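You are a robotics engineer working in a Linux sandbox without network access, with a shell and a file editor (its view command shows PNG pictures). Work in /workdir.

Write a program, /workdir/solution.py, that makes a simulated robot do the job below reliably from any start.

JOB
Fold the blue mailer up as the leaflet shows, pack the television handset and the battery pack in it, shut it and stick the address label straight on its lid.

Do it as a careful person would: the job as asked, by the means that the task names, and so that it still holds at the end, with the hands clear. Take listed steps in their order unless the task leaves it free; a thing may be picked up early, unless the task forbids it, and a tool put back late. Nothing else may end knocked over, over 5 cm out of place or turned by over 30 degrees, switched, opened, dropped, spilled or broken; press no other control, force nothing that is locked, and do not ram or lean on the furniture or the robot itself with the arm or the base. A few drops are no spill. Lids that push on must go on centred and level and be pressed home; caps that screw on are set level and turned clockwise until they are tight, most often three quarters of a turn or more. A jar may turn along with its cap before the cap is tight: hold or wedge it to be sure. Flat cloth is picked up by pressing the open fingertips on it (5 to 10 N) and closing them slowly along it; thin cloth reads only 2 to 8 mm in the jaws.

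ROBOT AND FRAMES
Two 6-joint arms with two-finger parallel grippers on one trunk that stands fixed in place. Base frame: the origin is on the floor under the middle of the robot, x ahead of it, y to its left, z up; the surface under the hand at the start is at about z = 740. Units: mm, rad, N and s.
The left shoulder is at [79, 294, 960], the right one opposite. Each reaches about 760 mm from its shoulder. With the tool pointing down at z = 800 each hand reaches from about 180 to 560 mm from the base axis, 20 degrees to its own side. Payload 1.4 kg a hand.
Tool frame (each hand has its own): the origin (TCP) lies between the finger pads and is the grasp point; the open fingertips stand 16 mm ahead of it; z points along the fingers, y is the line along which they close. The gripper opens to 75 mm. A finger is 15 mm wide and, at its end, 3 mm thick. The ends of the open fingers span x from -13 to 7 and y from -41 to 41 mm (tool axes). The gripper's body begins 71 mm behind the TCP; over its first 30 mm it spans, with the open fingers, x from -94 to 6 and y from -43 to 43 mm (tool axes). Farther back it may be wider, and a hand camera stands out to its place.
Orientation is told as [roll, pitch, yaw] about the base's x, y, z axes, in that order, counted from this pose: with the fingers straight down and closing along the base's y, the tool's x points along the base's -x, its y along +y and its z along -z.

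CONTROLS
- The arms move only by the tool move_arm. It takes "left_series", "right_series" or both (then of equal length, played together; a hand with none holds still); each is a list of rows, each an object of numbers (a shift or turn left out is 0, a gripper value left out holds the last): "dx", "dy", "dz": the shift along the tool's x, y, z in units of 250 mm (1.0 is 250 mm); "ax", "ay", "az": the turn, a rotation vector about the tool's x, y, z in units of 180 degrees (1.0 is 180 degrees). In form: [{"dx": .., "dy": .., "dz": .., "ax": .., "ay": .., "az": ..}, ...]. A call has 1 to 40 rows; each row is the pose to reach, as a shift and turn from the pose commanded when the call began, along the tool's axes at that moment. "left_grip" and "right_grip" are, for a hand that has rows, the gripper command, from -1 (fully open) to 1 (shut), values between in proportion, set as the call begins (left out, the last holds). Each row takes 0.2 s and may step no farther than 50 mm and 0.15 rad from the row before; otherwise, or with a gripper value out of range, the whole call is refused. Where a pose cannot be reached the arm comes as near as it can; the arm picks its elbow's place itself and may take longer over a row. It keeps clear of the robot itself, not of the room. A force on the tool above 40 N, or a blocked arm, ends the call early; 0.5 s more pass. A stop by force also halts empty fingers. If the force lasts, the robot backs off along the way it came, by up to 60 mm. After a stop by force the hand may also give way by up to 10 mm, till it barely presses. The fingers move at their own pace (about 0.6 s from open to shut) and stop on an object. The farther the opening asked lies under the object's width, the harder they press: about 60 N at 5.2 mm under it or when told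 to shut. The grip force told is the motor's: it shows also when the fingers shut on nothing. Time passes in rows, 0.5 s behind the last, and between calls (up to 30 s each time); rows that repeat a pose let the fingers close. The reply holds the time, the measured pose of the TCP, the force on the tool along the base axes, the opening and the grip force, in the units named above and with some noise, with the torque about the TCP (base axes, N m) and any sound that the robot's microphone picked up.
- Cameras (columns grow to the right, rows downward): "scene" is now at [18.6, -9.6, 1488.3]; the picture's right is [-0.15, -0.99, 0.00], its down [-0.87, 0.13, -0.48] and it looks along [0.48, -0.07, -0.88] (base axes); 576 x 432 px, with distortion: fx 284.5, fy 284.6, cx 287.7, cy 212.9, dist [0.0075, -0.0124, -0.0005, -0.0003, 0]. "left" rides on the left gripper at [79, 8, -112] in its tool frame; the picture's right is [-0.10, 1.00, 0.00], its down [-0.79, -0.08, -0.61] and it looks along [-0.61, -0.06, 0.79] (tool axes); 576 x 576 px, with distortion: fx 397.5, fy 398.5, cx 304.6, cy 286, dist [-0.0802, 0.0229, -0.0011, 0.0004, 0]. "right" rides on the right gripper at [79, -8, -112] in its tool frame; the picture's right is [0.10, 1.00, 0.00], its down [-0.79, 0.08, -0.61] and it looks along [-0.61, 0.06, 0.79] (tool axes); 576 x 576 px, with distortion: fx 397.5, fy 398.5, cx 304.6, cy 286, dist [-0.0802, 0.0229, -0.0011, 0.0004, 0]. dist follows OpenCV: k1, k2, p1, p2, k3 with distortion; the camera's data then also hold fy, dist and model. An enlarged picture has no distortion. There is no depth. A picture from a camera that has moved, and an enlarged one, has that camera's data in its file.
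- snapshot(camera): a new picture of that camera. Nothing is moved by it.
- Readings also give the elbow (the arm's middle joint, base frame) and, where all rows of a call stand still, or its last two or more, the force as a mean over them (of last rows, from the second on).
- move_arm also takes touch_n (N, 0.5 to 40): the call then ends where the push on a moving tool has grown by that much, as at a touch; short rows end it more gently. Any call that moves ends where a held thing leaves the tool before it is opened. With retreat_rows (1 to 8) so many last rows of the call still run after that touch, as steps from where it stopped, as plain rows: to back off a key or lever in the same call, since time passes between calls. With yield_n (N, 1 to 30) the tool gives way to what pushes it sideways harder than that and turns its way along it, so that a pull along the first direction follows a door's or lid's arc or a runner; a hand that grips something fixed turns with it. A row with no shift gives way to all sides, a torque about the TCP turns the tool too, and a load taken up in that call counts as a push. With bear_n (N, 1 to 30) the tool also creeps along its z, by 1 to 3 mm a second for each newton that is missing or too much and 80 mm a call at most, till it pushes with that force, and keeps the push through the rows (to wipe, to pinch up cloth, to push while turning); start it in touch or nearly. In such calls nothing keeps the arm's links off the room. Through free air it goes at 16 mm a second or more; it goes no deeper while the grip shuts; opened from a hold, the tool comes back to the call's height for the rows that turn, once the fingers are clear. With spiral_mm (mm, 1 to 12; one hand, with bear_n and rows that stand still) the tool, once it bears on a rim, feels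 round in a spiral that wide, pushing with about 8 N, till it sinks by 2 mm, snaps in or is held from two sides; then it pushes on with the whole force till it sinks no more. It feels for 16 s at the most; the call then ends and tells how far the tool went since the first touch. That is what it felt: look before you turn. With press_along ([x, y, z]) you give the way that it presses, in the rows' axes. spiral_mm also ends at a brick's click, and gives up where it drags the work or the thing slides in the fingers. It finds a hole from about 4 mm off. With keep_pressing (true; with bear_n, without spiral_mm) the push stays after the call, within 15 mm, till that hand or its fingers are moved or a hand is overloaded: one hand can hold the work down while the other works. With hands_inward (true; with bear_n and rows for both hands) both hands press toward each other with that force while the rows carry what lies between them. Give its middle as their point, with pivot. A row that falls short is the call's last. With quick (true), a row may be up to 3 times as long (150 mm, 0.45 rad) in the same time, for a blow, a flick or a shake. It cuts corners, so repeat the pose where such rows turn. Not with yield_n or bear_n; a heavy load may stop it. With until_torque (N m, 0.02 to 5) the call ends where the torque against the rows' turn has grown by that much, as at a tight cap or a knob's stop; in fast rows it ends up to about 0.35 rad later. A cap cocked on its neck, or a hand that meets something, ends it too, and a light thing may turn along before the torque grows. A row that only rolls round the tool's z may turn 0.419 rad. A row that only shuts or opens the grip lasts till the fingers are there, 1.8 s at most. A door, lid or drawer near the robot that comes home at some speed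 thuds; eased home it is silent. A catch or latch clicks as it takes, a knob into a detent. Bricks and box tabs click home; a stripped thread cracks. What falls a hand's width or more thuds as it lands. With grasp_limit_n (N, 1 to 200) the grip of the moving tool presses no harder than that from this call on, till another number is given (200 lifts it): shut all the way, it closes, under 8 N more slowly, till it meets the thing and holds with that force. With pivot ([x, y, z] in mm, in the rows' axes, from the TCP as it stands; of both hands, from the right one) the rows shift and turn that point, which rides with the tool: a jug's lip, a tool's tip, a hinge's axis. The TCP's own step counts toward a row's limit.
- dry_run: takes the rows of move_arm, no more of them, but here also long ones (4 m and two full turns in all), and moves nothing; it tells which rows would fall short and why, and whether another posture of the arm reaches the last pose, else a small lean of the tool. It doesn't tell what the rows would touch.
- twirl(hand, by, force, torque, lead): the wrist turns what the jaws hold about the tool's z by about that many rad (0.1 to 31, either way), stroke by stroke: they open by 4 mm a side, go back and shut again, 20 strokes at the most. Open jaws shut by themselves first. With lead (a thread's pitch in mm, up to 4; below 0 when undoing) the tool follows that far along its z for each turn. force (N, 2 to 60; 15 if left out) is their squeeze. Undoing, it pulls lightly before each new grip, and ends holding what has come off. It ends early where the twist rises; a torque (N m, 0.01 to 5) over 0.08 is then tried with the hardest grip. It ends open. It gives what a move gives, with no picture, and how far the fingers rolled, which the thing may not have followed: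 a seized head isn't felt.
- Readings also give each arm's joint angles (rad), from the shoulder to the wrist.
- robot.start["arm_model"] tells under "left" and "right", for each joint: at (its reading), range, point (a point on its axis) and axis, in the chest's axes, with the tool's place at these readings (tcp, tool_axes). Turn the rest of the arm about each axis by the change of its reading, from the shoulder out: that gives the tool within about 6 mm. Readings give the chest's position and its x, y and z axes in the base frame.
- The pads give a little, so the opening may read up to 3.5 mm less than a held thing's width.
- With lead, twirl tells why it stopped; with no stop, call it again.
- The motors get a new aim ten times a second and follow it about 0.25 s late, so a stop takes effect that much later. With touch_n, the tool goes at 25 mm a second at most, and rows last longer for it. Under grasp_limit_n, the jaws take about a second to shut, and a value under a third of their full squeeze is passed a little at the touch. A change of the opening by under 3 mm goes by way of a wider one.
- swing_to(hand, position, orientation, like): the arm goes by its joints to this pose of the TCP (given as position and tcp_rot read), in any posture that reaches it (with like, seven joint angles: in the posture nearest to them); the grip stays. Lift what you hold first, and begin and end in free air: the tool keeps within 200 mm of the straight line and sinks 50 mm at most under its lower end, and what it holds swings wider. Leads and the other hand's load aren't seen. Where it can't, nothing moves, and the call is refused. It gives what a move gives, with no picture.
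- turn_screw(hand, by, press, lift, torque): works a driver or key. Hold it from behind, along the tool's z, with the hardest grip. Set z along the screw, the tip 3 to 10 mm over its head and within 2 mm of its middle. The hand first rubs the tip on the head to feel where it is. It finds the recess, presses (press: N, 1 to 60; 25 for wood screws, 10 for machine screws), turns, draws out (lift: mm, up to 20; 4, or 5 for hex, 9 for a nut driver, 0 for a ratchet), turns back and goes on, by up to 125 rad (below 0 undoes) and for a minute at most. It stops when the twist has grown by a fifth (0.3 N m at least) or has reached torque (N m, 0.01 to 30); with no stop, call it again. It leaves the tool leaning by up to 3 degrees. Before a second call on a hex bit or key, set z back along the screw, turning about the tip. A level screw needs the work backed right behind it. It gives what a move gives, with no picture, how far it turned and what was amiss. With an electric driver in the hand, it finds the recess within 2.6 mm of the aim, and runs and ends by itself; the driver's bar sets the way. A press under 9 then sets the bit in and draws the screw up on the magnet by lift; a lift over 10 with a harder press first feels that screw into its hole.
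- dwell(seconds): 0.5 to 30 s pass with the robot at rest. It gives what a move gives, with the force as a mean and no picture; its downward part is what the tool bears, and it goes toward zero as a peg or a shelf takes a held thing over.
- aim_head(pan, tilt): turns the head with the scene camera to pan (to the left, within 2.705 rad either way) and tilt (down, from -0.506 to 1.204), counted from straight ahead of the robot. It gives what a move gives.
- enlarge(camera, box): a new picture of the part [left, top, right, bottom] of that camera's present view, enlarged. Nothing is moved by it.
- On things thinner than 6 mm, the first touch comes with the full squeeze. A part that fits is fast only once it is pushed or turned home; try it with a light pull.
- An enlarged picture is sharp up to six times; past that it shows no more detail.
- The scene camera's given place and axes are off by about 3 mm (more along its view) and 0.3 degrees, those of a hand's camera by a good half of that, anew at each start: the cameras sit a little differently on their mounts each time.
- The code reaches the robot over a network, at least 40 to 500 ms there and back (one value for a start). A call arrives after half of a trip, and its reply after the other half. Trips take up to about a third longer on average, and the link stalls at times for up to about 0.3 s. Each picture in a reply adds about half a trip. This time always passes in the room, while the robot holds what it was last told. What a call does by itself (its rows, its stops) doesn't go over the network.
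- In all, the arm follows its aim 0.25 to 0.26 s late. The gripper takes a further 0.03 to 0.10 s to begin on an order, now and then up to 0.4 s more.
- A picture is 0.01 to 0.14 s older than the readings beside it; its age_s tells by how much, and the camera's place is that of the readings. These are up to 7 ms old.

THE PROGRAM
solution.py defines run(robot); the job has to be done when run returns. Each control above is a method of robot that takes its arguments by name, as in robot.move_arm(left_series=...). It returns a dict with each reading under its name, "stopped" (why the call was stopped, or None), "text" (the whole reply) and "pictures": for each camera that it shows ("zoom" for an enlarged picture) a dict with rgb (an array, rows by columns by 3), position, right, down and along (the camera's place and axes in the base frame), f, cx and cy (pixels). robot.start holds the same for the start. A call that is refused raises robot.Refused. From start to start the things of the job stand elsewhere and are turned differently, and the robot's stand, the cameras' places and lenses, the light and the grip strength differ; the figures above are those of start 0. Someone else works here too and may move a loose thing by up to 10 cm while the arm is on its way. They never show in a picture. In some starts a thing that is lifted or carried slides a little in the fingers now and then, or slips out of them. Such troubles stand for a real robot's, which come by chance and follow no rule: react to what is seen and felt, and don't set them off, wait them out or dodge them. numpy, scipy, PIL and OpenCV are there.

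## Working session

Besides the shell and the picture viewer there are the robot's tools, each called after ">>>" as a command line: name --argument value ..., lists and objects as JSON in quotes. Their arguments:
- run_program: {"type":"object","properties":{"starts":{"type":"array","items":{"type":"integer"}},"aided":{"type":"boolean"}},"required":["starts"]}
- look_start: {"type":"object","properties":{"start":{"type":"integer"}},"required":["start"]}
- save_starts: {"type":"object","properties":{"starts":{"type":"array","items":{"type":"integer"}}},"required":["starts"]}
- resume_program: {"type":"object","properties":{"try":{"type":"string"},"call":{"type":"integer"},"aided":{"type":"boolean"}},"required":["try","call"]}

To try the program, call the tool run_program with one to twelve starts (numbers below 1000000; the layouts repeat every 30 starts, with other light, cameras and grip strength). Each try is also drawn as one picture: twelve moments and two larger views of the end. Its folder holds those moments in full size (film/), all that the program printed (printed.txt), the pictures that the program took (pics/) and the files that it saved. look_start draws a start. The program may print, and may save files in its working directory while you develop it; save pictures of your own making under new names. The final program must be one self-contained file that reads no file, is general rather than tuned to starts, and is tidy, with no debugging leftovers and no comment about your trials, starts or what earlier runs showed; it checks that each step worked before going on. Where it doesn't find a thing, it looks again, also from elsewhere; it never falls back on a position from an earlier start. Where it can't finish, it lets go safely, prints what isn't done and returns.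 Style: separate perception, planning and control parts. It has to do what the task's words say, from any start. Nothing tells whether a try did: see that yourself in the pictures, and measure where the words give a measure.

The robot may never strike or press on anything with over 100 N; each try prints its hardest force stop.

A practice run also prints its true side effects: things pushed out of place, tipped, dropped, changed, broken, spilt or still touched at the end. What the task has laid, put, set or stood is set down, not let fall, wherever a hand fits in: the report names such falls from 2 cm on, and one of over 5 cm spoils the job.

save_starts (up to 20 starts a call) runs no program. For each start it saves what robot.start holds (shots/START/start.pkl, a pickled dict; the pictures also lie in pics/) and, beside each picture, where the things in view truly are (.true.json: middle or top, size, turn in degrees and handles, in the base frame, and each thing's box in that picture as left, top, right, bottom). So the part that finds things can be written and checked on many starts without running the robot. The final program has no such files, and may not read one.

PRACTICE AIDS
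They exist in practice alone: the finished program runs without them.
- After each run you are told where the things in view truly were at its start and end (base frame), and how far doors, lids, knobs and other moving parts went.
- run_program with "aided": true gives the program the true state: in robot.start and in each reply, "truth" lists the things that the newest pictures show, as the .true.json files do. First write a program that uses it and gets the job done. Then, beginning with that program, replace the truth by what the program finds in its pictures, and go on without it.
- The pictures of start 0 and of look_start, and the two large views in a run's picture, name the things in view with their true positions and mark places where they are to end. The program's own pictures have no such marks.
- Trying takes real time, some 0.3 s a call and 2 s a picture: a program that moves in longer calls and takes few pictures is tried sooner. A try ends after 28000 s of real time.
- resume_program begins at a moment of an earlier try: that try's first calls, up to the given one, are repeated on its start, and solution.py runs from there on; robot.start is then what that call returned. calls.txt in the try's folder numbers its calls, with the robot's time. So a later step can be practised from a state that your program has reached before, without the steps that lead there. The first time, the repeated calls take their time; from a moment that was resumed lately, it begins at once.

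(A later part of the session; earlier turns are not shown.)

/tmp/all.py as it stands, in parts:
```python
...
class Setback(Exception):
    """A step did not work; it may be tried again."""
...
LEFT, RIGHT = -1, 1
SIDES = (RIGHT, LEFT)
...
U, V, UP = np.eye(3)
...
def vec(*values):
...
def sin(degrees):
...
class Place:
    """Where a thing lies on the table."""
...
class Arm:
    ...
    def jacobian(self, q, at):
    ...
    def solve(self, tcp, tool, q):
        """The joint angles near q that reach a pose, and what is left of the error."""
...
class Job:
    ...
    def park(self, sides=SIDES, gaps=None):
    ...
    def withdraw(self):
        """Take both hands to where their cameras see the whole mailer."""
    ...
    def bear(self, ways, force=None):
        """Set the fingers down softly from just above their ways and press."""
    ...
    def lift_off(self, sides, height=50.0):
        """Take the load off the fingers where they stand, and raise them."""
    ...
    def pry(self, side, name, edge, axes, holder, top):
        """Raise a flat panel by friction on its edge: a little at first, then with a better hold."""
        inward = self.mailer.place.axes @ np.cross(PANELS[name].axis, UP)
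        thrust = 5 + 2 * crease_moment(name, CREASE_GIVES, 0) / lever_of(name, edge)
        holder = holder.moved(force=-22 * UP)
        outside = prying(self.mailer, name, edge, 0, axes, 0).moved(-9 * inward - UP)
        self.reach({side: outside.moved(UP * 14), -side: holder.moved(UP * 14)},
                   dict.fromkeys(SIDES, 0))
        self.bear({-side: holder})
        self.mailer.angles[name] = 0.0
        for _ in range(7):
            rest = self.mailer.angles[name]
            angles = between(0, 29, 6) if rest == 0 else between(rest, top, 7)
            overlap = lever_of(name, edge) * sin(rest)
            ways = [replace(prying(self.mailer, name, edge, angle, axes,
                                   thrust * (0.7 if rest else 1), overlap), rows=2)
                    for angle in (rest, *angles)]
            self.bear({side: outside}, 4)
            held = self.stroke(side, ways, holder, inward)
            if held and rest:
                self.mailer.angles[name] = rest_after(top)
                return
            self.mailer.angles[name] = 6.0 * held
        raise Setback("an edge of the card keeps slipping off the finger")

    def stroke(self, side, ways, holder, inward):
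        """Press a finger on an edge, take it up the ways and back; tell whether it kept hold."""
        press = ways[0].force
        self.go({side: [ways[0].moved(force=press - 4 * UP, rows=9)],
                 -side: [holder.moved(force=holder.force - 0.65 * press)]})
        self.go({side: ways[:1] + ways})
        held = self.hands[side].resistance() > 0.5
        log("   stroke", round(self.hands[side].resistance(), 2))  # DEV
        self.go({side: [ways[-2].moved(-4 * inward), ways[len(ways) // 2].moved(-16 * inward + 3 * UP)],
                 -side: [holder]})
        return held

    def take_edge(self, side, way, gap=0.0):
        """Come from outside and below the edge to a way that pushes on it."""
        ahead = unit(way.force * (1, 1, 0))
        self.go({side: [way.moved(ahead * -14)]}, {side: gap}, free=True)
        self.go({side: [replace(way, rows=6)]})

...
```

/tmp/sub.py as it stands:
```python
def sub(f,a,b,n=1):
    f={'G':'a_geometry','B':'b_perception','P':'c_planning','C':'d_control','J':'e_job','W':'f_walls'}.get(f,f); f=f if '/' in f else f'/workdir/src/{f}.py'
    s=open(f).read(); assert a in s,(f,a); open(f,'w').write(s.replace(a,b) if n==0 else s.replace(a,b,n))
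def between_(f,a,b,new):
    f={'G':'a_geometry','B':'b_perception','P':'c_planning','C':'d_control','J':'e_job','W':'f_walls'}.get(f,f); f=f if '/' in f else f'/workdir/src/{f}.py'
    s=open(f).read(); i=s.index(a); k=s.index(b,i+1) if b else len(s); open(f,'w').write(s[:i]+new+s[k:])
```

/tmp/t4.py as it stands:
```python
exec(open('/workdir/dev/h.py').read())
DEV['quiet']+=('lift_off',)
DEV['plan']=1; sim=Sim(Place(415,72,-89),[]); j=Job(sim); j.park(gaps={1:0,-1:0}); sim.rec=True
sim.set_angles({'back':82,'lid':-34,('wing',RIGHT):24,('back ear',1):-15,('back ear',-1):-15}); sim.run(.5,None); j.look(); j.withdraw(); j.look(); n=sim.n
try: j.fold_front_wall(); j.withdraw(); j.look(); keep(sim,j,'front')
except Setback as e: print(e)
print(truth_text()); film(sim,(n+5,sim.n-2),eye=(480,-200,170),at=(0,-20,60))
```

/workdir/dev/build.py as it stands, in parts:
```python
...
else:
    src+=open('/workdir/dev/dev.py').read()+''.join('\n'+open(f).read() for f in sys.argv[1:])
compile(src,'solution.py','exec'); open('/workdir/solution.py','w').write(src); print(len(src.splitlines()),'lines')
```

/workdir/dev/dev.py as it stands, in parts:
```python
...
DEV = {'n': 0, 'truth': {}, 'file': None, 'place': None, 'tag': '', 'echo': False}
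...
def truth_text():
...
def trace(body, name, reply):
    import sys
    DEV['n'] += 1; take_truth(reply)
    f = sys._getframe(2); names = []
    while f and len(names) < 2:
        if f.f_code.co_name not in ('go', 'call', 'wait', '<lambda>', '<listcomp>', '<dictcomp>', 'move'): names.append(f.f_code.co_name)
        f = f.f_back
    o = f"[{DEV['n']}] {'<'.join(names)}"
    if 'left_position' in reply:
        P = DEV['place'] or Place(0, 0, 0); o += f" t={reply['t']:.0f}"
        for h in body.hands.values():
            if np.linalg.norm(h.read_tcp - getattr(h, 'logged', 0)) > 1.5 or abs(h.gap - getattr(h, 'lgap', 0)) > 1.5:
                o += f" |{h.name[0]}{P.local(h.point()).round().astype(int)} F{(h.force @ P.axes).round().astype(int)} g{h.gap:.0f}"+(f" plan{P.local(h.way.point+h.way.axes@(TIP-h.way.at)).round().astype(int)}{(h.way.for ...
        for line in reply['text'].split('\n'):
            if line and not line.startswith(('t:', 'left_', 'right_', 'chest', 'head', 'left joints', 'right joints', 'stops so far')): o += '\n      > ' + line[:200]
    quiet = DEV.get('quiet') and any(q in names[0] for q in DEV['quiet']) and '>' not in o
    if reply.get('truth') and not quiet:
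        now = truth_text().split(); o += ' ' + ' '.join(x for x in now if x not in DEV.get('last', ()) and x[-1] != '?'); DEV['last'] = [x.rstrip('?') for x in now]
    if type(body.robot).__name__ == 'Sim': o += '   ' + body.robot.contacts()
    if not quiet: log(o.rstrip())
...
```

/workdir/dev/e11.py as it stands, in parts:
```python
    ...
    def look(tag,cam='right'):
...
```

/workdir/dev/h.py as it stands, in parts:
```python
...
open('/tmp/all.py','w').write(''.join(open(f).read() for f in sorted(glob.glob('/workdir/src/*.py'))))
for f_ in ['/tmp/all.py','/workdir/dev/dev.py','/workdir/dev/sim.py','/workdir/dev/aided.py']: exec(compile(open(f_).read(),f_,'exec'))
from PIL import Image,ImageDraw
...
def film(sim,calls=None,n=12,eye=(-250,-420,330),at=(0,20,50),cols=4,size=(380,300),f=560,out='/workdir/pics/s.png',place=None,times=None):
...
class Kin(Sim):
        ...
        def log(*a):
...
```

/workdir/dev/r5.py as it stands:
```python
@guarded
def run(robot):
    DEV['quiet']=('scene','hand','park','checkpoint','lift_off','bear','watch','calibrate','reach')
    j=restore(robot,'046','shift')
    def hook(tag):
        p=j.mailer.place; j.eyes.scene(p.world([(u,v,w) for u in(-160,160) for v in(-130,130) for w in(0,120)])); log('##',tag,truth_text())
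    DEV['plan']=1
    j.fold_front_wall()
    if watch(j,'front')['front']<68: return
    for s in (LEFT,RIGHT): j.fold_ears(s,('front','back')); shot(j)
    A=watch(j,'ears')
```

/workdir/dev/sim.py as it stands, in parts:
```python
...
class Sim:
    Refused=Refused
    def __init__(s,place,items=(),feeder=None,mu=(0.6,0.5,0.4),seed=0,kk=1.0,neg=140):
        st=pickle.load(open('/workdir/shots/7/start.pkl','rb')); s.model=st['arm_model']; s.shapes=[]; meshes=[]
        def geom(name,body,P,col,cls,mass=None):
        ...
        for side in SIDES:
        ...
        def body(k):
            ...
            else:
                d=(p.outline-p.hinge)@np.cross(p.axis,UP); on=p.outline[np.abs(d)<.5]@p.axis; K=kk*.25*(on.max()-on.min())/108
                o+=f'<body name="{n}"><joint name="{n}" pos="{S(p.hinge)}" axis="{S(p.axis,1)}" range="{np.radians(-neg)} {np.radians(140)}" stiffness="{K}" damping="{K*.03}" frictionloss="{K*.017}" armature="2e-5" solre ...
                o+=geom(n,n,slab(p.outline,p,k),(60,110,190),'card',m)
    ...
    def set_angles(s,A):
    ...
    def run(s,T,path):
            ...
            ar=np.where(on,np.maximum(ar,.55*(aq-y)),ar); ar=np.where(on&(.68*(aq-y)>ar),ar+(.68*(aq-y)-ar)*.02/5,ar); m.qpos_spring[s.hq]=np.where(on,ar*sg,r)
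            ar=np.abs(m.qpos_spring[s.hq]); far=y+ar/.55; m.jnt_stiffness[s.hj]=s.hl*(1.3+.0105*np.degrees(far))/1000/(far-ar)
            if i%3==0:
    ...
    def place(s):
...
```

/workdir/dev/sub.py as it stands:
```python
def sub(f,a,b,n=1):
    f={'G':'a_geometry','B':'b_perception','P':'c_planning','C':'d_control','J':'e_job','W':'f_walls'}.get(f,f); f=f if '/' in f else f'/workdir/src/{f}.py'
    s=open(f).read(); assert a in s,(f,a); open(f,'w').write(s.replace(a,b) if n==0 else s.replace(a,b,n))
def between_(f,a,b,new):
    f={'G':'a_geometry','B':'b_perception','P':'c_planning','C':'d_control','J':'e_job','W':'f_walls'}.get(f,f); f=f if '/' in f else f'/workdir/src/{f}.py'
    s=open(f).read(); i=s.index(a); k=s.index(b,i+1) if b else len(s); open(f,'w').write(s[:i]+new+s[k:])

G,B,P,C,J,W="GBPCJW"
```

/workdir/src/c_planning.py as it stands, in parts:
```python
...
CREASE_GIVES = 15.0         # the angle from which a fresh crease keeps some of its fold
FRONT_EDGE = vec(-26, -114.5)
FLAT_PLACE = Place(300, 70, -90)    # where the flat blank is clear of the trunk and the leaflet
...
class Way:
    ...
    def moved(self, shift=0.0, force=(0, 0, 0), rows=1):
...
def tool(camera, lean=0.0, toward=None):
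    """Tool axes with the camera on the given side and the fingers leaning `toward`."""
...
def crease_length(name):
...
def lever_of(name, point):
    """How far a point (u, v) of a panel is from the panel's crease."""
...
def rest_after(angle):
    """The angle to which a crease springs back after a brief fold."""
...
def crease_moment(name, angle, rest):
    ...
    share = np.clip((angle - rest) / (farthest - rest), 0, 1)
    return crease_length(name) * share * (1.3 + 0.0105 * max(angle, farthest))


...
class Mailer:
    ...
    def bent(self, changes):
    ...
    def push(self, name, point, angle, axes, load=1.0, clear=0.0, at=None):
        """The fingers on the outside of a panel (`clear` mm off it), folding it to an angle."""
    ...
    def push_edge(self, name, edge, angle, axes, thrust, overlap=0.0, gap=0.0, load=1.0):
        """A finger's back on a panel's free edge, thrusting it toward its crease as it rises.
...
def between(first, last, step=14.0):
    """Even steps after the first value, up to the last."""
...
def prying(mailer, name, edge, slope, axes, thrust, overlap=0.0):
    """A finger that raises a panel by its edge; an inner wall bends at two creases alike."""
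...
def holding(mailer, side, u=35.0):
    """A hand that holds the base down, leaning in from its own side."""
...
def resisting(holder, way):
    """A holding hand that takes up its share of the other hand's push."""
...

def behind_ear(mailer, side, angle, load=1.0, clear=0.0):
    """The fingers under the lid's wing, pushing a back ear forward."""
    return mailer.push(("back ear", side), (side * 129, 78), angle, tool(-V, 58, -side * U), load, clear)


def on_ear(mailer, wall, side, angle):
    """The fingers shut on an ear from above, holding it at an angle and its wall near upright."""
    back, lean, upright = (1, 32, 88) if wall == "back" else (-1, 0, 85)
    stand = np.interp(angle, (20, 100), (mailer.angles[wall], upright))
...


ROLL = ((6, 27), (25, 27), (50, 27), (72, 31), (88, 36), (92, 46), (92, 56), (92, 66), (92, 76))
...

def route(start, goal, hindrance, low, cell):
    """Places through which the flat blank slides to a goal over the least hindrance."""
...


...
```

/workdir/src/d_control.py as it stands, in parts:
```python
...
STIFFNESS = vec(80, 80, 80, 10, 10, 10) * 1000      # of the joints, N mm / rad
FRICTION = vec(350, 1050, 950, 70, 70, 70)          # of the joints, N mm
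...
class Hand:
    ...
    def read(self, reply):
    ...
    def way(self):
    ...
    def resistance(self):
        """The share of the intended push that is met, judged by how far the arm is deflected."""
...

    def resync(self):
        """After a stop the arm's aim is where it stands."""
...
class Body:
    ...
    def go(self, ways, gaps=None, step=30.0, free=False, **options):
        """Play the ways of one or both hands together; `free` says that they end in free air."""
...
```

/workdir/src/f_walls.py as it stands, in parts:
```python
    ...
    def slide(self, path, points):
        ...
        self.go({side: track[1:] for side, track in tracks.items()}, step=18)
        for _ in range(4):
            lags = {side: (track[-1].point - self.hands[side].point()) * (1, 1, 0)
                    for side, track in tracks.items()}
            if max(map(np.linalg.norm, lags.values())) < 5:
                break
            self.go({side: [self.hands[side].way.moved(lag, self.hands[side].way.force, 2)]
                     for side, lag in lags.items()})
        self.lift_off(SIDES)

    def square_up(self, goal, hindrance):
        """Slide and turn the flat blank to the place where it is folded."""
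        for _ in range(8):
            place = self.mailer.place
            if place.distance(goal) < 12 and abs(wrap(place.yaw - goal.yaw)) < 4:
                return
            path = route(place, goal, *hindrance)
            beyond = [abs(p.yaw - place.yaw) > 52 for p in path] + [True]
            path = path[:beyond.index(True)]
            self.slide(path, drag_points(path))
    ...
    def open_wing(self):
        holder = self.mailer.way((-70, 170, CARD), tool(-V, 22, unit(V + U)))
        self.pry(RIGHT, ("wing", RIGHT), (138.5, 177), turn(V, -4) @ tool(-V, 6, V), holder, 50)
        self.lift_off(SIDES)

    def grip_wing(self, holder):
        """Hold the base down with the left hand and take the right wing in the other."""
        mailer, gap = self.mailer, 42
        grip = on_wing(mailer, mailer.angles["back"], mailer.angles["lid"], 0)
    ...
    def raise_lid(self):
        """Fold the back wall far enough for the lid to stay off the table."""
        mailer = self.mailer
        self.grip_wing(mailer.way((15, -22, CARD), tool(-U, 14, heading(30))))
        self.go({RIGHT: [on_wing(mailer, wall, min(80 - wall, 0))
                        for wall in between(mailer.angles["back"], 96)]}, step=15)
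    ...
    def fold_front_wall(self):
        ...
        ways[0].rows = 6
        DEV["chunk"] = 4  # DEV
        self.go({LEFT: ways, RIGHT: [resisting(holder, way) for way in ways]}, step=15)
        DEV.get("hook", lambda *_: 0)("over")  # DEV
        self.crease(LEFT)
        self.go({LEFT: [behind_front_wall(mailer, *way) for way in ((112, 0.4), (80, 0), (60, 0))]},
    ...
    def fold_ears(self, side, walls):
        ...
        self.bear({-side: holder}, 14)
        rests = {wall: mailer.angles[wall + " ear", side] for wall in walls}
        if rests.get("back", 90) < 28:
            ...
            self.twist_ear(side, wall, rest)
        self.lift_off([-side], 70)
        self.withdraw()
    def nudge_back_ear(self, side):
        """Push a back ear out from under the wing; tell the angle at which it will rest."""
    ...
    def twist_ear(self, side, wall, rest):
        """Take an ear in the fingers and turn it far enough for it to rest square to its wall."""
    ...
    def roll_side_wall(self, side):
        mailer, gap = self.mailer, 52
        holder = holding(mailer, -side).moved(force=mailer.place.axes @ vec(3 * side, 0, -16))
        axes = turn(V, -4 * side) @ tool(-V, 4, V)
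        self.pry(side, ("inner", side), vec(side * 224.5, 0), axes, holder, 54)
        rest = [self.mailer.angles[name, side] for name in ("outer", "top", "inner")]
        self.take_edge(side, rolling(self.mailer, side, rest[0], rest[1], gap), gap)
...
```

```bash
cd /workdir && cut -c1-200 runs/059*/log.txt
```

```text
restored right [0.4 0.2 0.1]
restored left [-0.2  0.5 -0.7]
[126] prop_front_wall<fold_front_wall t=255 |r[ 35 133  80] F[ 5 -5  0] g0 plan[ 35 131  75][0 0 0] box(421,72,-89,t12) B=74 L=-36 Rbe=-12 Rw=25
[127] prop_front_wall<fold_front_wall t=258 |l[ -17 -106    2] F[-1 -4 10] g0 plan[ -17 -104    2][ 0  0 -3] box(422,72,-89,t11)
[128] prop_front_wall<fold_front_wall t=260 |r[ 35  77 103] F[-5  5  0] g0 plan[ 35  77 105][0 0 0] box(421,72,-89,t10) L=-37
[130] fold_front_wall<run t=267 |r[14  8 -1] F[ 1 -2 22] g0 plan[10 12  2][  0   0 -20] |l[ -18 -104    3] F[-3 -8 10] g0 plan[ -17 -104    2][ 0  4 -3] box(421,72,-89,t0) F=19 Lbe=-12
   NEAR {'arms': (7, 24, '5[-20,-16,-60]>5[-114,85,-103]')}
[131] fold_front_wall<run t=269 |r[15  4 -2] F[-1  2 22] g0 plan[10 12  2][  0  -2 -20] |l[ -18 -103    4] F[ 0 -2 -5] g0 plan[ -16 -106    3][0 5 1]
[132] fold_front_wall<run t=271 |l[-18 -94  20] F[-1 -5 -5] g0 plan[ -16 -103   15][0 7 2] F=36
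[133] fold_front_wall<run t=273 |l[-18 -73  39] F[-4 -5 -4] g0 plan[-15 -87  33][0 6 2] F=63
[134] fold_front_wall<run t=274 |r[14  2 -2] F[-1  7 21] g0 plan[10 12  2][  0  -5 -20] |l[-16 -39  61] F[ 1 -3 -2] g0 plan[-20 -66  41][0 9 3] F=103
[135] fold_front_wall<run t=276 |l[-18  -8  79] F[1 0 1] g0 plan[-20 -50  41][ 0 11 -2] F=48
[136] fold_front_wall<run t=277 |l[-26 -11  50] F[-1 -4  2] g0 plan[-20 -35  35][ 0 10 -6]
[137] fold_front_wall<run t=279 |l[-35 -23  16] F[-1 -2  1] g0 plan[-20 -25  27][  0   8 -10]
[138] crease<fold_front_wall t=286 |l[-34 -23  15] F[ 0 -1  1] g0 plan[-20 -25  27][ 0  7 -8]
[139] crease<fold_front_wall t=293
   NEAR {'arms': (7, 0, '5[-20,-16,-60]>5[-114,85,-103]')}
[140] fold_front_wall<run t=295 |l[-12 -76  42] F[ 0  2 -1] g0 plan[-15 -79  38][0 0 0]
## front box(421,72,-89,t0) F=48? B=74? L=-37? Rbe=-12 Rw=25? Lbe=-12
=== checkpoint front at call 147
real time 88
```

```bash
cd /workdir && cat > /tmp/ed.py <<'EOF'
exec(open('/workdir/dev/sub.py').read())
sub(C,'''    def resync(self):''','''    def push(self):
        """The force that the fingers exert, judged by how far the joints are deflected."""
        command = self.arm.solve(self.told.tcp, self.told.axes, self.joints)[0]
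        torque = STIFFNESS * (command - self.joints - self.sag) - FRICTION * self.told.drift
        levers = self.arm.jacobian(self.joints + self.offset, self.way.at)[:3].T
        return np.linalg.lstsq(levers / FRICTION[:, None], torque / FRICTION, rcond=None)[0]

    def resync(self):''',1)
sub('/workdir/dev/dev.py',"""F{(h.force @ P.axes).round().astype(int)} g""","""P{(h.push() @ P.axes).round(1)} g""",1)
sub(P,'(1.3 + 0.0105 * max(angle, farthest))','(1.0 + 0.003 * max(angle, farthest))',1)
sub(W,'DEV["chunk"] = 4','DEV["chunk"] = 3',1)
EOF
python3 /tmp/ed.py; python3 /tmp/t4.py 2>&1 | cut -c1-200 | tail -n 14|head -n 7; python3 dev/build.py dev/aided.py dev/r5.py
```

```text
[14] fold_front_wall<<module> t=30 |l[-18 -96  27] P[-0.5  4.7  2.6] g-0 plan[-16 -87  33][0 4 0] F=40   L.f+0>front:6 L.f+1>front:3 R.f-0>base0:23
[15] fold_front_wall<<module> t=31 |l[-19 -92  29] P[ 0.5  9.1 -0.8] g-0 plan[-14 -71  41][0 4 1] F=45   L.f+0>front:13 L.f+1>front:8 R.f-0>base0:23
[16] fold_front_wall<<module> t=32 |l[-19 -67  36] P[-0.4  7.7  0.5] g-0 plan[-20 -58  41][0 6 0] F=69   L.f+0>front:7 L.f+1>front:10 R.f-0>base0:24
[17] fold_front_wall<<module> t=34 |l[-23 -62  26] P[-0.1  9.  -1.9] g-0 plan[-20 -46  40][ 0  6 -1] box(424,72,-91,t0) F=66   L.f+0>front:7 L.f+1>front:5 R.f-0>base0:25
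[18] fold_front_wall<<module> t=35 |l[-26 -55  15] P[-0.4  7.7 -1.6] g-0 plan[-20 -35  35][ 0  5 -3] box(425,73,-91,t0) F=69   L.f+0>front:17 L.f+1>front:4 L.f+2>front:6 R.f-0>base0:27
[19] fold_front_wall<<module> t=36 |l[-31 -48   4] P[-0.   6.5 -3.2] g-0 plan[-20 -25  27][ 0  4 -5] box(428,72,-92,t0)   L.f+0>front:4 L.f+2>front:7 L.f+3>front:7 R.f-0>base0:24
[20] fold_front_wall<<module> t=37 |l[-31 -49   3] P[-0.5  4.9 -1. ] g-0 plan[-20 -25  27][ 0  4 -5] box(428,73,-92,t0) F=68   L.f+3>front:7 L.f-0>table:3 R.f-0>base0:23
1589 lines
```

>>> resume_program --try "046_start19" --call 124 --aided true

```text
start 19: the program ran to its end; ended at 487 s after 84 calls; force stops 0; side effects: none; picture: runs/060_start19/film.png
truly, at the start (base frame, mm): blue mailer middle [344.0, -33.0, 741.0], turned -100.0 degrees; television handset middle [586.0, 404.0, 749.0], turned -23.0 degrees; blue mailer inside top [348.0, -34.0, 743.0], turned -100.0 degrees; battery pack middle [577.0, 236.0, 748.0], turned 178.0 degrees; address label middle [426.0, -299.0, 815.0], turned -80.0 degrees; blue mailer right outer wall middle [321.0, -160.0, 741.0], turned to -0.0 degrees (shut 90.0, open 0.0); blue mailer right front ear middle [241.0, -135.0, 741.0], turned to -0.0 degrees (shut 90.0, open 0.0); blue mailer right wall top middle [315.0, -193.0, 741.0], turned to 0.0 degrees (shut 90.0, open 0.0); blue mailer front wall middle [261.0, -18.0, 741.0], turned to -0.0 degrees (shut 90.0, open 0.0); blue mailer right back ear middle [405.0, -165.0, 741.0], turned to 0.0 degrees (shut 90.0, open 0.0); blue mailer right inner wall middle [310.0, -226.0, 741.0], turned to 0.0 degrees (shut 90.0, open 0.0); blue mailer back wall middle [427.0, -48.0,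 741.0], turned to -0.0 degrees (shut 90.0, open 0.0); blue mailer left front ear middle [283.0, 98.0, 741.0], turned to -0.0 degrees (shut 90.0, open 0.0); blue mailer left inner wall middle [379.0, 160.0, 741.0], turned to 0.0 degrees (shut 90.0, open 0.0); blue mailer left wall top middle [373.0, 127.0, 741.0], turned to 0.0 degrees (shut 90.0, open 0.0); blue mailer left outer wall middle [367.0, 94.0, 741.0], turned to -0.0 degrees (shut 90.0, open 0.0)
truly, at the end (base frame, mm): blue mailer middle [414.0, 71.0, 742.0], turned -86.0 degrees; television handset middle [586.0, 404.0, 749.0], turned -23.0 degrees; blue mailer inside top [418.0, 72.0, 743.0], turned -86.0 degrees; battery pack middle [577.0, 236.0, 748.0], turned 178.0 degrees; address label middle [426.0, -299.0, 815.0], turned -80.0 degrees; blue mailer left inner wall middle [400.0, 267.0, 742.0], turned to 0.5 degrees (shut 90.0, open 0.0); blue mailer right inner wall middle [427.0, -124.0, 742.0], turned to -0.0 degrees (shut 90.0, open 0.0); blue mailer left wall top middle [403.0, 234.0, 742.0], turned to 0.6 degrees (shut 90.0, open 0.0); blue mailer right wall top middle [425.0, -91.0, 742.0], turned to 0.8 degrees (shut 90.0, open 0.0); blue mailer left front ear middle [348.0, 186.0, 770.0], turned to -0.6 degrees (shut 90.0, open 0.0); label feeder middle [465.0, -292.0, 777.0], turned -80.0 degrees; blue mailer left outer wall middle [405.0, 200.0, 741.0], turned to -0.0 degrees (shut 90.0, open 0.0); blue mailer right front ear middle [387.0, -26.0, 773.0], turned to 89.8 degrees (shut 90.0, open 0.0); blue mailer right outer wall middle [423.0, -57.0, 741.0], turned to -0.0 degrees (shut 90.0, open 0.0); blue mailer right lid wing middle [513.0, -29.0, 846.0], turned to 24.6 degrees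 (shut 90.0, open 0.0); blue mailer left lid wing middle [505.0, 187.0, 840.0], turned to -1.3 degrees (shut 90.0, open 0.0)
truly, parts that move: blue mailer right outer wall turns from 90 (shut) to 0 (open) degrees: -0 at the start, -0.1 to 1.7 on the way, -0 at the end; blue mailer right front ear turns from 90 (shut) to 0 (open) degrees: -0 at the start, -10.2 to 150.6 on the way, 89.8 at the end; blue mailer right wall top turns from 90 (shut) to 0 (open) degrees: 0 at the start, 0 to 0.8 on the way, 0.8 at the end; blue mailer front wall turns from 90 (shut) to 0 (open) degrees: -0 at the start, -0 to 139.8 on the way, 83.4 at the end; blue mailer right back ear turns from 90 (shut) to 0 (open) degrees: 0 at the start, -14.3 to 148.7 on the way, 88.6 at the end; blue mailer right inner wall turns from 90 (shut) to 0 (open) degrees: 0 at the start, 0 to 0 on the way, -0 at the end; blue mailer back wall turns from 90 (shut) to 0 (open) degrees: -0 at the start, -0 to 96.9 on the way, 82.9 at the end; blue mailer left front ear turns from 90 (shut) to 0 (open) degrees: -0 at the start, -10.2 to 12.1 on the way, -0.6 at the end
ck front 150
ck ears 208
```

```bash
cd /workdir && cut -c1-200 runs/060*/log.txt
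```

```text
restored right [0.4 0.2 0.1]
restored left [-0.2  0.5 -0.7]
[126] prop_front_wall<fold_front_wall t=255 |r[ 35 133  80] P[ 0.4 -0.9  0.4] g0 plan[ 35 131  75][0 0 0] box(421,72,-89,t12) B=74 L=-36 Rbe=-12 Rw=25
[127] prop_front_wall<fold_front_wall t=258 |l[ -17 -106    2] P[-0.3 -0.5 -0.2] g0 plan[ -17 -104    2][ 0  0 -3] box(422,72,-89,t12)
[128] prop_front_wall<fold_front_wall t=260 |r[ 35  78 104] P[-0.1 -0.2  0.6] g0 plan[ 35  77 105][0 0 0] box(421,72,-89,t10) L=-37
[130] fold_front_wall<run t=268 |r[13  9 -1] P[  0.  -0. -19.] g0 plan[10 12  2][  0   0 -20] |l[ -18 -104    2] P[-0.2  2.8 -0.1] g0 plan[ -17 -104    2][ 0  4 -3] box(421,72,-89,t0) F=20 Lbe=-12
   NEAR {'arms': (0, 25, '5[-20,-16,-60]>5[-114,85,-103]')}
[131] fold_front_wall<run t=269 |r[13  7 -1] P[ -0.1  -1.3 -19. ] g0 plan[10 12  2][  0  -2 -20]
[132] fold_front_wall<run t=271 |r[14  4 -2] P[  0.   -2.8 -18.9] g0 plan[10 12  2][  0  -3 -20] |l[ -18 -102    5] P[-0.3  2.1  7.1] g0 plan[ -16 -107    4][0 6 2] F=21
[133] fold_front_wall<run t=272 |l[-18 -93  22] P[-0.7  1.2  5.2] g0 plan[ -16 -100   21][0 6 0] F=39
[134] fold_front_wall<run t=273 |l[-18 -84  33] P[-0.2  1.7  4.2] g0 plan[-15 -87  33][0 4 0] F=51
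[135] fold_front_wall<run t=275 |l[-18 -70  41] P[0.7 2.8 2.8] g0 plan[-14 -71  41][0 4 1] F=66
[136] fold_front_wall<run t=276 |l[-20 -53  45] P[-0.1  4.2  1.7] g0 plan[-20 -58  41][0 6 0] F=90
[137] fold_front_wall<run t=278 |l[-20 -41  43] P[-0.8  2.   2.2] g0 plan[-20 -46  40][ 0  6 -1] F=108
[138] fold_front_wall<run t=279 |l[-20 -29  37] P[-0.9  1.   0.7] g0 plan[-20 -35  35][ 0  5 -3] F=125
[139] fold_front_wall<run t=281 |l[-19 -23  30] P[ 0.4  4.9 -5.4] g0 plan[-20 -25  27][ 0  4 -5] F=137 Rfe=-4 Lfe=-4
[140] fold_front_wall<run t=282 F=138 Rfe=-5 Lfe=-5
   NEAR {'arms': (3, 30, '5[-20,-16,-60]>5[-114,85,-103]')}
[141] crease<fold_front_wall t=289 |l[-19 -21  29] P[-0.2  2.  -2.8] g0 plan[-20 -25  27][ 0  4 -4] F=140 Rfe=-10 Lfe=-10
[142] crease<fold_front_wall t=296
[143] fold_front_wall<run t=298 |l[-11 -74  41] P[-0.7 -2.3  3.8] g0 plan[-15 -79  38][0 0 0] F=83
## front box(421,72,-89,t0) F=83? B=74? L=-37? Rbe=-12 Rw=25? Lbe=-12
=== checkpoint front at call 150
[154] nudge_back_ear<fold_ears t=321 |l[-97  38  34] P[ 1.6 -2.  -0.2] g0 plan[-96  27  31][2 0 0] box(410,72,-85,t0) B=97 Lbe=14
[155] nudge_back_ear<fold_ears t=324 |l[-159   48   30] P[ 0.4 -0.5 -0.5] g0 plan[-158   48   27][0 0 0]
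[158] twist_ear<fold_ears t=332 |l[-128  -38   49] P[  3.4   1.8 -13.3] g34 plan[-129  -58   30][0 0 0] Lfe=12
[159] twist_ear<fold_ears t=334 |l[-131  -33   42] P[ 3.1  1.2 -9.4] g0 plan[-128  -49   31][0 0 0] box(411,72,-86,t2) Rfe=-2 Ro=2 Lo=-7 Lt=6
[160] twist_ear<fold_ears t=340 |l[-66 -39  31] P[ 0.1 -0.   0.7] g0 plan[-66 -40  31][0 0 0] box(411,72,-86,t0) B=82
[161] twist_ear<fold_ears t=350
[162] twist_ear<fold_ears t=353 |l[-95 -21  32] P[ 0.   0.2 -0.5] g0 plan[-95 -23  33][0 0 0]
[163] twist_ear<fold_ears t=355 |l[-95 -22  32] P[-0.   0.2 -0.4] g18 plan[-95 -23  33][0 0 0]
[166] twist_ear<fold_ears t=362 |l[-120   41   34] P[ 0.5  0.6 -1.1] g34 plan[-119   42   34][0 0 0] Lw=-2
[167] twist_ear<fold_ears t=365 |l[-115   38   33] P[-0.6  0.7 -1.4] g2 plan[-119   42   34][0 0 0] box(412,72,-86,t0) Lbe=35
[168] twist_ear<fold_ears t=371 |l[-77  34  33] P[1.  1.  0.1] g2 plan[-69  40  31][0 0 0] B=85 Lbe=147
[169] twist_ear<fold_ears t=382 box(413,72,-86,t0)
[170] twist_ear<fold_ears t=385 |l[-98  26  34] P[ 0.6  1.2 -1.7] g2 plan[-95  26  32][0 0 0] B=84 Lbe=88
[171] twist_ear<fold_ears t=386 |l[-97  26  35] P[ 0.2  1.  -1.1] g19 plan[-95  26  32][0 0 0] B=83
[174] withdraw<fold_ears t=394 |r[230 -40 129] P[ 0.4 -0.3  0.6] g0 plan[230 -40 130][0 0 0] |l[-232  -37  131] P[ 0.7 -0.1 -0.8] g19 plan[-230  -40  130][0 0 0]
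##  box(413,72,-86,t0) F=83? B=83? L=-37? Rbe=-12? Rw=25? Lbe=88
[180] nudge_back_ear<fold_ears t=408 |r[94 23 26] P[-0.8 -0.9 -0.4] g0 plan[96 22 27][-2  0  0] Rbe=86
[181] nudge_back_ear<fold_ears t=411 |r[159  44  26] P[-0.5  0.2 -0.2] g0 plan[158  43  25][0 0 0] Rbe=45
[184] twist_ear<fold_ears t=419 |r[130 -60  29] P[-0.1  0.1 -0.2] g34 plan[129 -58  30][0 0 0]
[185] twist_ear<fold_ears t=421 |r[128 -49  31] P[-0.2  0.3 -0.1] g2 plan[128 -49  31][0 0 0] box(412,72,-87,t0) Rfe=16
[186] twist_ear<fold_ears t=426 |r[ 60 -40  33] P[ 0.8 -0.1 -0.8] g2 plan[ 66 -40  31][0 0 0] F=84 B=79 Rfe=150 Rbe=44
[187] twist_ear<fold_ears t=437 Rfe=151
[188] twist_ear<fold_ears t=440 |r[ 91 -21  33] P[ 0.4 -0.2  0.1] g2 plan[ 95 -23  33][0 0 0] F=85 Rfe=91
[189] twist_ear<fold_ears t=442 |r[ 91 -21  33] P[ 0.4 -0.1  0.3] g18 plan[ 95 -23  33][0 0 0] F=83 Rfe=90
[192] twist_ear<fold_ears t=449 |r[117  38  31] P[ 0.4 -0.2  0.9] g35 plan[119  39  32][0 0 0] Rw=24
[193] twist_ear<fold_ears t=453 |r[115  40  31] P[ 0.9 -0.4  1. ] g3 plan[119  39  32][0 0 0] box(414,72,-86,t1) Rbe=38 Rw=25
[194] twist_ear<fold_ears t=459 |r[67 42 30] P[ 0.1  0.  -1.5] g3 plan[69 40 31][0 0 0] box(414,71,-86,t0) B=88 Rbe=149
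[195] twist_ear<fold_ears t=469
[196] twist_ear<fold_ears t=472 |r[94 27 31] P[ 0.4 -0.7  1. ] g3 plan[95 25 31][0 0 0] B=87 Rbe=89
[197] twist_ear<fold_ears t=474 |r[93 27 30] P[ 0.4 -0.7  0.6] g18 plan[95 25 31][0 0 0] B=83
[200] withdraw<fold_ears t=482 |r[230 -40 130] P[ 0.1 -0.1  0.2] g18 plan[230 -40 130][0 0 0] |l[-230  -38  129] P[-0.9  0.3  1. ] g0 plan[-230  -40  130][0 0 0]
##  box(414,71,-86,t0) F=83? B=83? L=-37? Rfe=90 Rbe=89? Rw=25 Lbe=88?
## ears box(414,71,-86,t0) F=83? B=83? L=-37? Rfe=90 Rbe=89? Rw=25 Lbe=88?
=== checkpoint ears at call 208
real time 434
```

```bash
cd /workdir && cat > /tmp/ed.py <<'EOF'
exec(open('/workdir/dev/sub.py').read())
sub(P,'crease_length(name) * share * (1.0 + 0.003 * max(angle, farthest))','crease_length(name) * share * CREASE_MOMENT',1)
sub(P,'''FRONT_EDGE =''','''CREASE_MOMENT = 1.1         # N mm for each mm of a crease, once it gives
FRONT_EDGE =''',1)
sub('/workdir/dev/sim.py','s.hl*(1.3+.0105*np.degrees(far))/1000','s.hl*1.08/1000',1)
sub('/workdir/dev/sim.py','mu=(0.6,0.5,0.4)','mu=(0.52,0.5,0.4)',1)
sub('/workdir/dev/sim.py','frictionloss="{K*.017}"','frictionloss="{K*.025}"',1)
sub(W,'''        DEV["chunk"] = 3  # DEV
''','',1)
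between_(P,'def behind_ear','def on_ear','''def behind_ear(mailer, side, angle, load=1.0, clear=0.0):
    """The fingers under the lid's wing, pushing a back ear forward; its wall gives a little."""
    ear = ("back ear", side)
    wall = np.interp(angle - mailer.angles[ear], (0, 20), (mailer.angles["back"], 93))
    return mailer.bent({"back": wall}).push(ear, (side * 133, 76), angle, tool(-V, 58, -side * U), load, clear)


''')
between_(W,'''        rests = {wall: mailer''','''        self.lift_off([-side], 70)''','''        for wall in walls:
            rest = mailer.angles[wall + " ear", side]
            self.twist_ear(side, wall, self.nudge_back_ear(side) if wall == "back" and rest < 28 else rest)
''')
between_(J,'''        self.mailer.angles[name] = 0.0
''','''    def stroke(''','''        for _ in range(4):
            for rest, angles in ((0.0, between(0, 29, 6)), (6.0, between(6, top, 7))):
                self.mailer.angles[name] = rest
                overlap = lever_of(name, edge) * sin(rest)
                ways = [replace(prying(self.mailer, name, edge, angle, axes,
                                       thrust * (0.7 if rest else 1), overlap), rows=2)
                        for angle in (rest, *angles)]
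                self.bear({side: outside}, 4)
                held = self.stroke(side, ways, holder)
                if held and rest:
                    return
                self.go({side: [ways[-2].moved(-4 * inward), ways[len(ways) // 2].moved(3 * UP - 16 * inward)],
                         -side: [holder]})
                if not held:
                    break
        raise Setback("an edge of the card keeps slipping off the finger")

''')
between_(J,'''    def stroke(''','''    def take_edge''','''    def stroke(self, side, ways, holder):
        """Press a finger on an edge and take it up the ways; tell whether it kept its hold."""
        press = ways[0].force
        self.go({side: [ways[0].moved(force=press - 4 * UP, rows=9)], -side: [resisting(holder, ways[0])]})
        self.go({side: ways[:1] + ways, -side: [resisting(holder, way) for way in ways[:1] + ways]})
        log("   stroke", round(self.hands[side].resistance(), 2))  # DEV
        return self.hands[side].resistance() > 0.5

''')
sub(W,'''holder, 50)
        self.lift_off(SIDES)
''','''holder, 50)
        way = self.hands[RIGHT].way
        self.go({RIGHT: [way.moved(self.mailer.place.axes @ vec(30, 0, -15))]}, step=12)
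        self.mailer.angles["wing", RIGHT] = rest_after(50)
        self.lift_off(SIDES)
''',1)
between_(P,'ROLL = ','def route','''ROLL = ((8, 27, 0), (25, 27, 0), (42, 27, 18), (58, 28, 36), (72, 31, 52), (88, 36, 52), (92, 46, 52))


def rolling(mailer, side, outer, inner, gap):
    """The leading one of the fingers on the inner wall, as a side wall is rolled over."""
    state = mailer.bent({("outer", side): outer, ("top", side): inner})
    return state.push_edge(("inner", side), vec(side * 224.5, -5), inner, tool(-V, 4, V), 2, 17, gap)


''')
between_(W,'''        rest = [self.mailer.angles[name, side]''','''        DEV.get("hook", lambda *_: 0)("over")  # DEV
        tool_axes''','''        mailer.angles["inner", side] = 0
        for outer, inner, gap in ROLL:
            way = rolling(mailer, side, outer, inner, gap)
            self.go({side: [replace(way, rows=3)], -side: [resisting(holder, way)]}, {side: gap})
''')
sub(W,'''        mailer, gap = self.mailer, 52
        holder = holding(mailer, -side).moved(force=mailer.place.axes @ vec(3 * side, 0, -16))
''','''        mailer = self.mailer
        holder = holding(mailer, -side).moved(force=-18 * UP)
''',1)
EOF
python3 /tmp/ed.py; cat > /tmp/t6.py <<'EOF'
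import sys
exec(open('/workdir/dev/h.py').read())
DEV['quiet']+=('lift_off',); DEV['plan']=1
side=int(sys.argv[1])
sim=Sim(Place(415,72,-89),[]); j=Job(sim); j.park(gaps={1:0,-1:0}); sim.rec=True
A={'back':83,'front':83,'lid':-36,('wing',RIGHT):24}
for s in SIDES: A['back ear',s]=A['front ear',s]=89
sim.set_angles(A); sim.run(.5,None); j.look(); j.withdraw(); j.look(); n=sim.n
try: j.roll_side_wall(side); j.withdraw(); j.look()
except Setback as e: print(e)
print(truth_text()); film(sim,(n+7,sim.n-3),n=16,eye=(side*150,-420,130),at=(side*130,0,60),f=640,size=(380,260))
EOF
python3 /tmp/t6.py -1 2>&1 | cut -c1-250 | tail -n +5
```

```text
[8] stroke<pry t=18 |l[-228    1    1] P[ 8.9 -0.2 -4.1] g-0 plan[-227    0    0][ 9  0 -4]    L.f-0>table:18,innerL:9 R.f+0>base0:7 R.f-0>base0:7
[9] stroke<pry t=22 |r[33  0  6] P[ -4.9   0.2 -22.2] g-0 plan[35  0  2][ -5   0 -22] |l[-210    1   33] P[ 6.7  0.  -4.2] g-0 plan[-220    0   30][ 9  0 -3]    L.f-0>table:1,innerL:9 R.f+0>base0:14 R.f-0>base0:14
   stroke 0.78
[10] pry<roll_side_wall t=23 |l[-241    2   24] P[-0.2 -0.1 -0.9] g-0 plan[-241    0   22][0 0 0]    R.f+0>base0:14 R.f-0>base0:14
[12] stroke<pry t=29 |l[-228    1    1] P[ 6.  -0.2 -4.4] g-0 plan[-229    0    1][ 6  0 -5]    L.f-0>table:9,innerL:6 R.f+0>base0:14 R.f-0>base0:13
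[13] stroke<pry t=33 |r[31  1  6] P[ -2.6   0.2 -21.9] g-0 plan[35  0  2][ -3   0 -22] |l[-179   -1   44] P[ 0.6  0.2 -2.5] g-0 plan[-205    0   45][ 5  0 -4] Lt=2 Li=4   L.f-0>table:2,innerL:7 R.f+0>base0:15 R.f-0>base0:13
   stroke 0.11
[14] pry<roll_side_wall t=34 |l[-237    1   33] P[-0.1 -0.  -0.5] g-0 plan[-236    0   32][0 0 0]    R.f+0>base0:14 R.f-0>base0:13
[16] stroke<pry t=40 |l[-229    1    1] P[ 9.  -0.2 -4. ] g-0 plan[-227    0    0][ 9  0 -4] Li=5   L.f-0>table:15,innerL:10 R.f+0>base0:14 R.f-0>base0:13
[17] stroke<pry t=43 |r[29  1  6] P[ -4.2   0.1 -21.7] g-0 plan[35  0  2][ -5   0 -22] |l[-213    1   35] P[ 7.3  0.2 -5.6] g-0 plan[-220    0   30][ 9  0 -3] box(415,71,-89,t0) Lt=18 Li=24   L.f-0>table:3,innerL:10 R.f+0>base0:14 R.f-0>base0:13
   stroke 0.85
[18] pry<roll_side_wall t=45 |l[-241    2   24] P[-0.3 -0.1 -1.1] g-0 plan[-241    0   22][0 0 0] Lt=2 Li=5   L.f-0>innerL:8 R.f+0>base0:14 R.f-0>base0:12
[20] stroke<pry t=50 |l[-228    1    1] P[ 6.1 -0.2 -4.3] g-0 plan[-229    0    1][ 6  0 -5] Li=6   L.f-0>table:10,innerL:7 R.f+0>base0:15 R.f-0>base0:12
[21] stroke<pry t=54 |l[-198    1   46] P[ 4.1 -0.  -4.2] g-0 plan[-205    0   45][ 5  0 -4] box(416,71,-89,t0) Lt=20 Li=42   L.f-0>table:3,innerL:7 R.f+0>base0:15 R.f-0>base0:12
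   stroke 0.78
[22] roll_side_wall<<module> t=56 |l[-197    2   51] P[ 2.4 -0.5 -2.3] g-0 plan[-199   -4   48][ 3  0 -1] Lo=6 Lt=18 Li=39   L.f-0>innerL:4 R.f+0>base0:14 R.f-0>base0:12
[23] roll_side_wall<<module> t=58 |l[-172    2   76] P[ 1.6 -0.5 -2.1] g-0 plan[-176   -4   73][ 2  0 -1] Lo=22 Lt=20 Li=41   L.f-0>innerL:2 R.f+0>base0:13 R.f-0>base0:10
[24] roll_side_wall<<module> t=59 |l[-152    1   94] P[ 1.4 -0.4 -1.6] g18 plan[-156   -4   90][ 2  0 -1] Lo=41 Li=37   L.f-0>innerL:2 R.f+0>base0:13 R.f-0>base0:10
[25] roll_side_wall<<module> t=60 |r[28  2  6] P[ -0.4  -0.  -17.4] g-0 plan[35  0  2][ -1   0 -18] |l[-131    1  103] P[ 1.9 -0.5 -1.7] g36 plan[-136   -5   98][ 2  0 -1] Lo=62 Lt=19 Li=35   L.f-0>innerL:2 R.f+0>base0:13 R.f-0>base0:10
[26] roll_side_wall<<module> t=62 |l[-111    0   99] P[ 1.2 -0.3 -2.2] g52 plan[-117   -5   96][ 2  0 -2] Lo=78   L.f-0>innerL:2 R.f+0>base0:13 R.f-0>base0:10
[27] roll_side_wall<<module> t=64 |l[-84   0  85] P[ 0.8 -0.4 -2.7] g52 plan[-87  -5  83][ 1  0 -3] Lfe=93 Lbe=92 Lo=91 Lt=24 Li=42   L.f-0>innerL:3 R.f+0>base0:13 R.f-0>base0:10
[28] roll_side_wall<<module> t=65 |l[-79   0  67] P[ 0.2 -0.5 -3.2] g52 plan[-79  -5  65][ 0  0 -3] Lfe=91 Lbe=91 Lt=46 Li=44   L.f-0>innerL:3 R.f+0>base0:13 R.f-0>base0:10
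[29] roll_side_wall<<module> t=66 |l[-76   0  58] P[ 0.3 -0.5 -3.6] g52 plan[-76  -5  56][ 0  0 -3] B=78 Lfe=93 Lbe=92 Lt=57   L.f-0>innerL:3 R.f+0>base0:13 R.f-0>base0:10
[30] roll_side_wall<<module> t=68 |l[-75   0  46] P[-0.2 -0.4 -3.2] g48 plan[-78  -5  44][ 0  0 -3] B=79 Lfe=90 Lbe=90 Lt=71 Li=45   L.f-0>innerL:3 R.f+0>base0:13 R.f-0>base0:10
[31] roll_side_wall<<module> t=69 |l[-79  -1  36] P[-0.4 -0.3 -3.5] g40 plan[-82  -5  34][ 0  0 -3] Lbe=89 Lo=89 Lt=85 Li=47   L.f+0>outerL:1 L.f+1>outerL:1 L.f-0>innerL:3 R.f+0>base0:13 R.f-0>base0:10
[32] roll_side_wall<<module> t=70 |l[-85  -2  29] P[-0.5 -0.2 -3.8] g28 plan[-88  -5  27][ 0  0 -3] B=80 Lfe=89 Lbe=88 Lt=92 Li=58   L.f+0>outerL:1 L.f+1>outerL:1 L.f-0>innerL:4 R.f+0>base0:13 R.f-0>base0:10
[33] roll_side_wall<<module> t=72 |l[-90  -2  28] P[-0.4  0.1 -4.9] g17 plan[-94  -5  24][ 0  0 -3] Li=76   L.f+0>outerL:4 L.f+1>outerL:3 L.f+2>outerL:2 L.f-0>innerL:9 R.f+0>base0:13 R.f-0>base0:10
[34] roll_side_wall<<module> t=74 |l[-95  -2  27] P[ 0.  -0.1 -2.1] g8 plan[-95  -5  24][0 0 0] B=79 Lfe=88 Lt=79 Li=102   L.f+0>outerL:8 L.f+1>outerL:10 L.f+2>outerL:10 L.f-0>innerL:24 L.f-1>innerL:9 L.f-2>innerL:8 R.f+0>base0:13 R.f-0>base0:9
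[35] roll_side_wall<<module> t=75 |l[-90  -1  27] P[-0.8 -0.2 -1.5] g45 plan[-95  -5  24][0 0 0] Lfe=89 Lo=86 Lt=70 Li=79   L.f+1>outerL:2 L.f+2>outerL:2 L.f-0>innerL:3 R.f+0>base0:13 R.f-0>base0:9
[37] withdraw<<module> t=81 |r[232 -38 133] P[-1.7 -0.3 -1.5] g-0 plan[230 -40 130][0 0 0] |l[-232  -39  132] P[ 1.2 -0.3 -1.1] g45 plan[-230  -40  130][0 0 0] box(418,61,-89,t0) Lbe=89 Lo=49 Lt=46 Li=52
[38] aided_look<<module>
box(418,61,-89,t0) F=83 B=79 L=-38 Rfe=89 Rbe=89 Rw=24 Lfe=89 Lbe=89 Lo=49 Lt=46 Li=52
```

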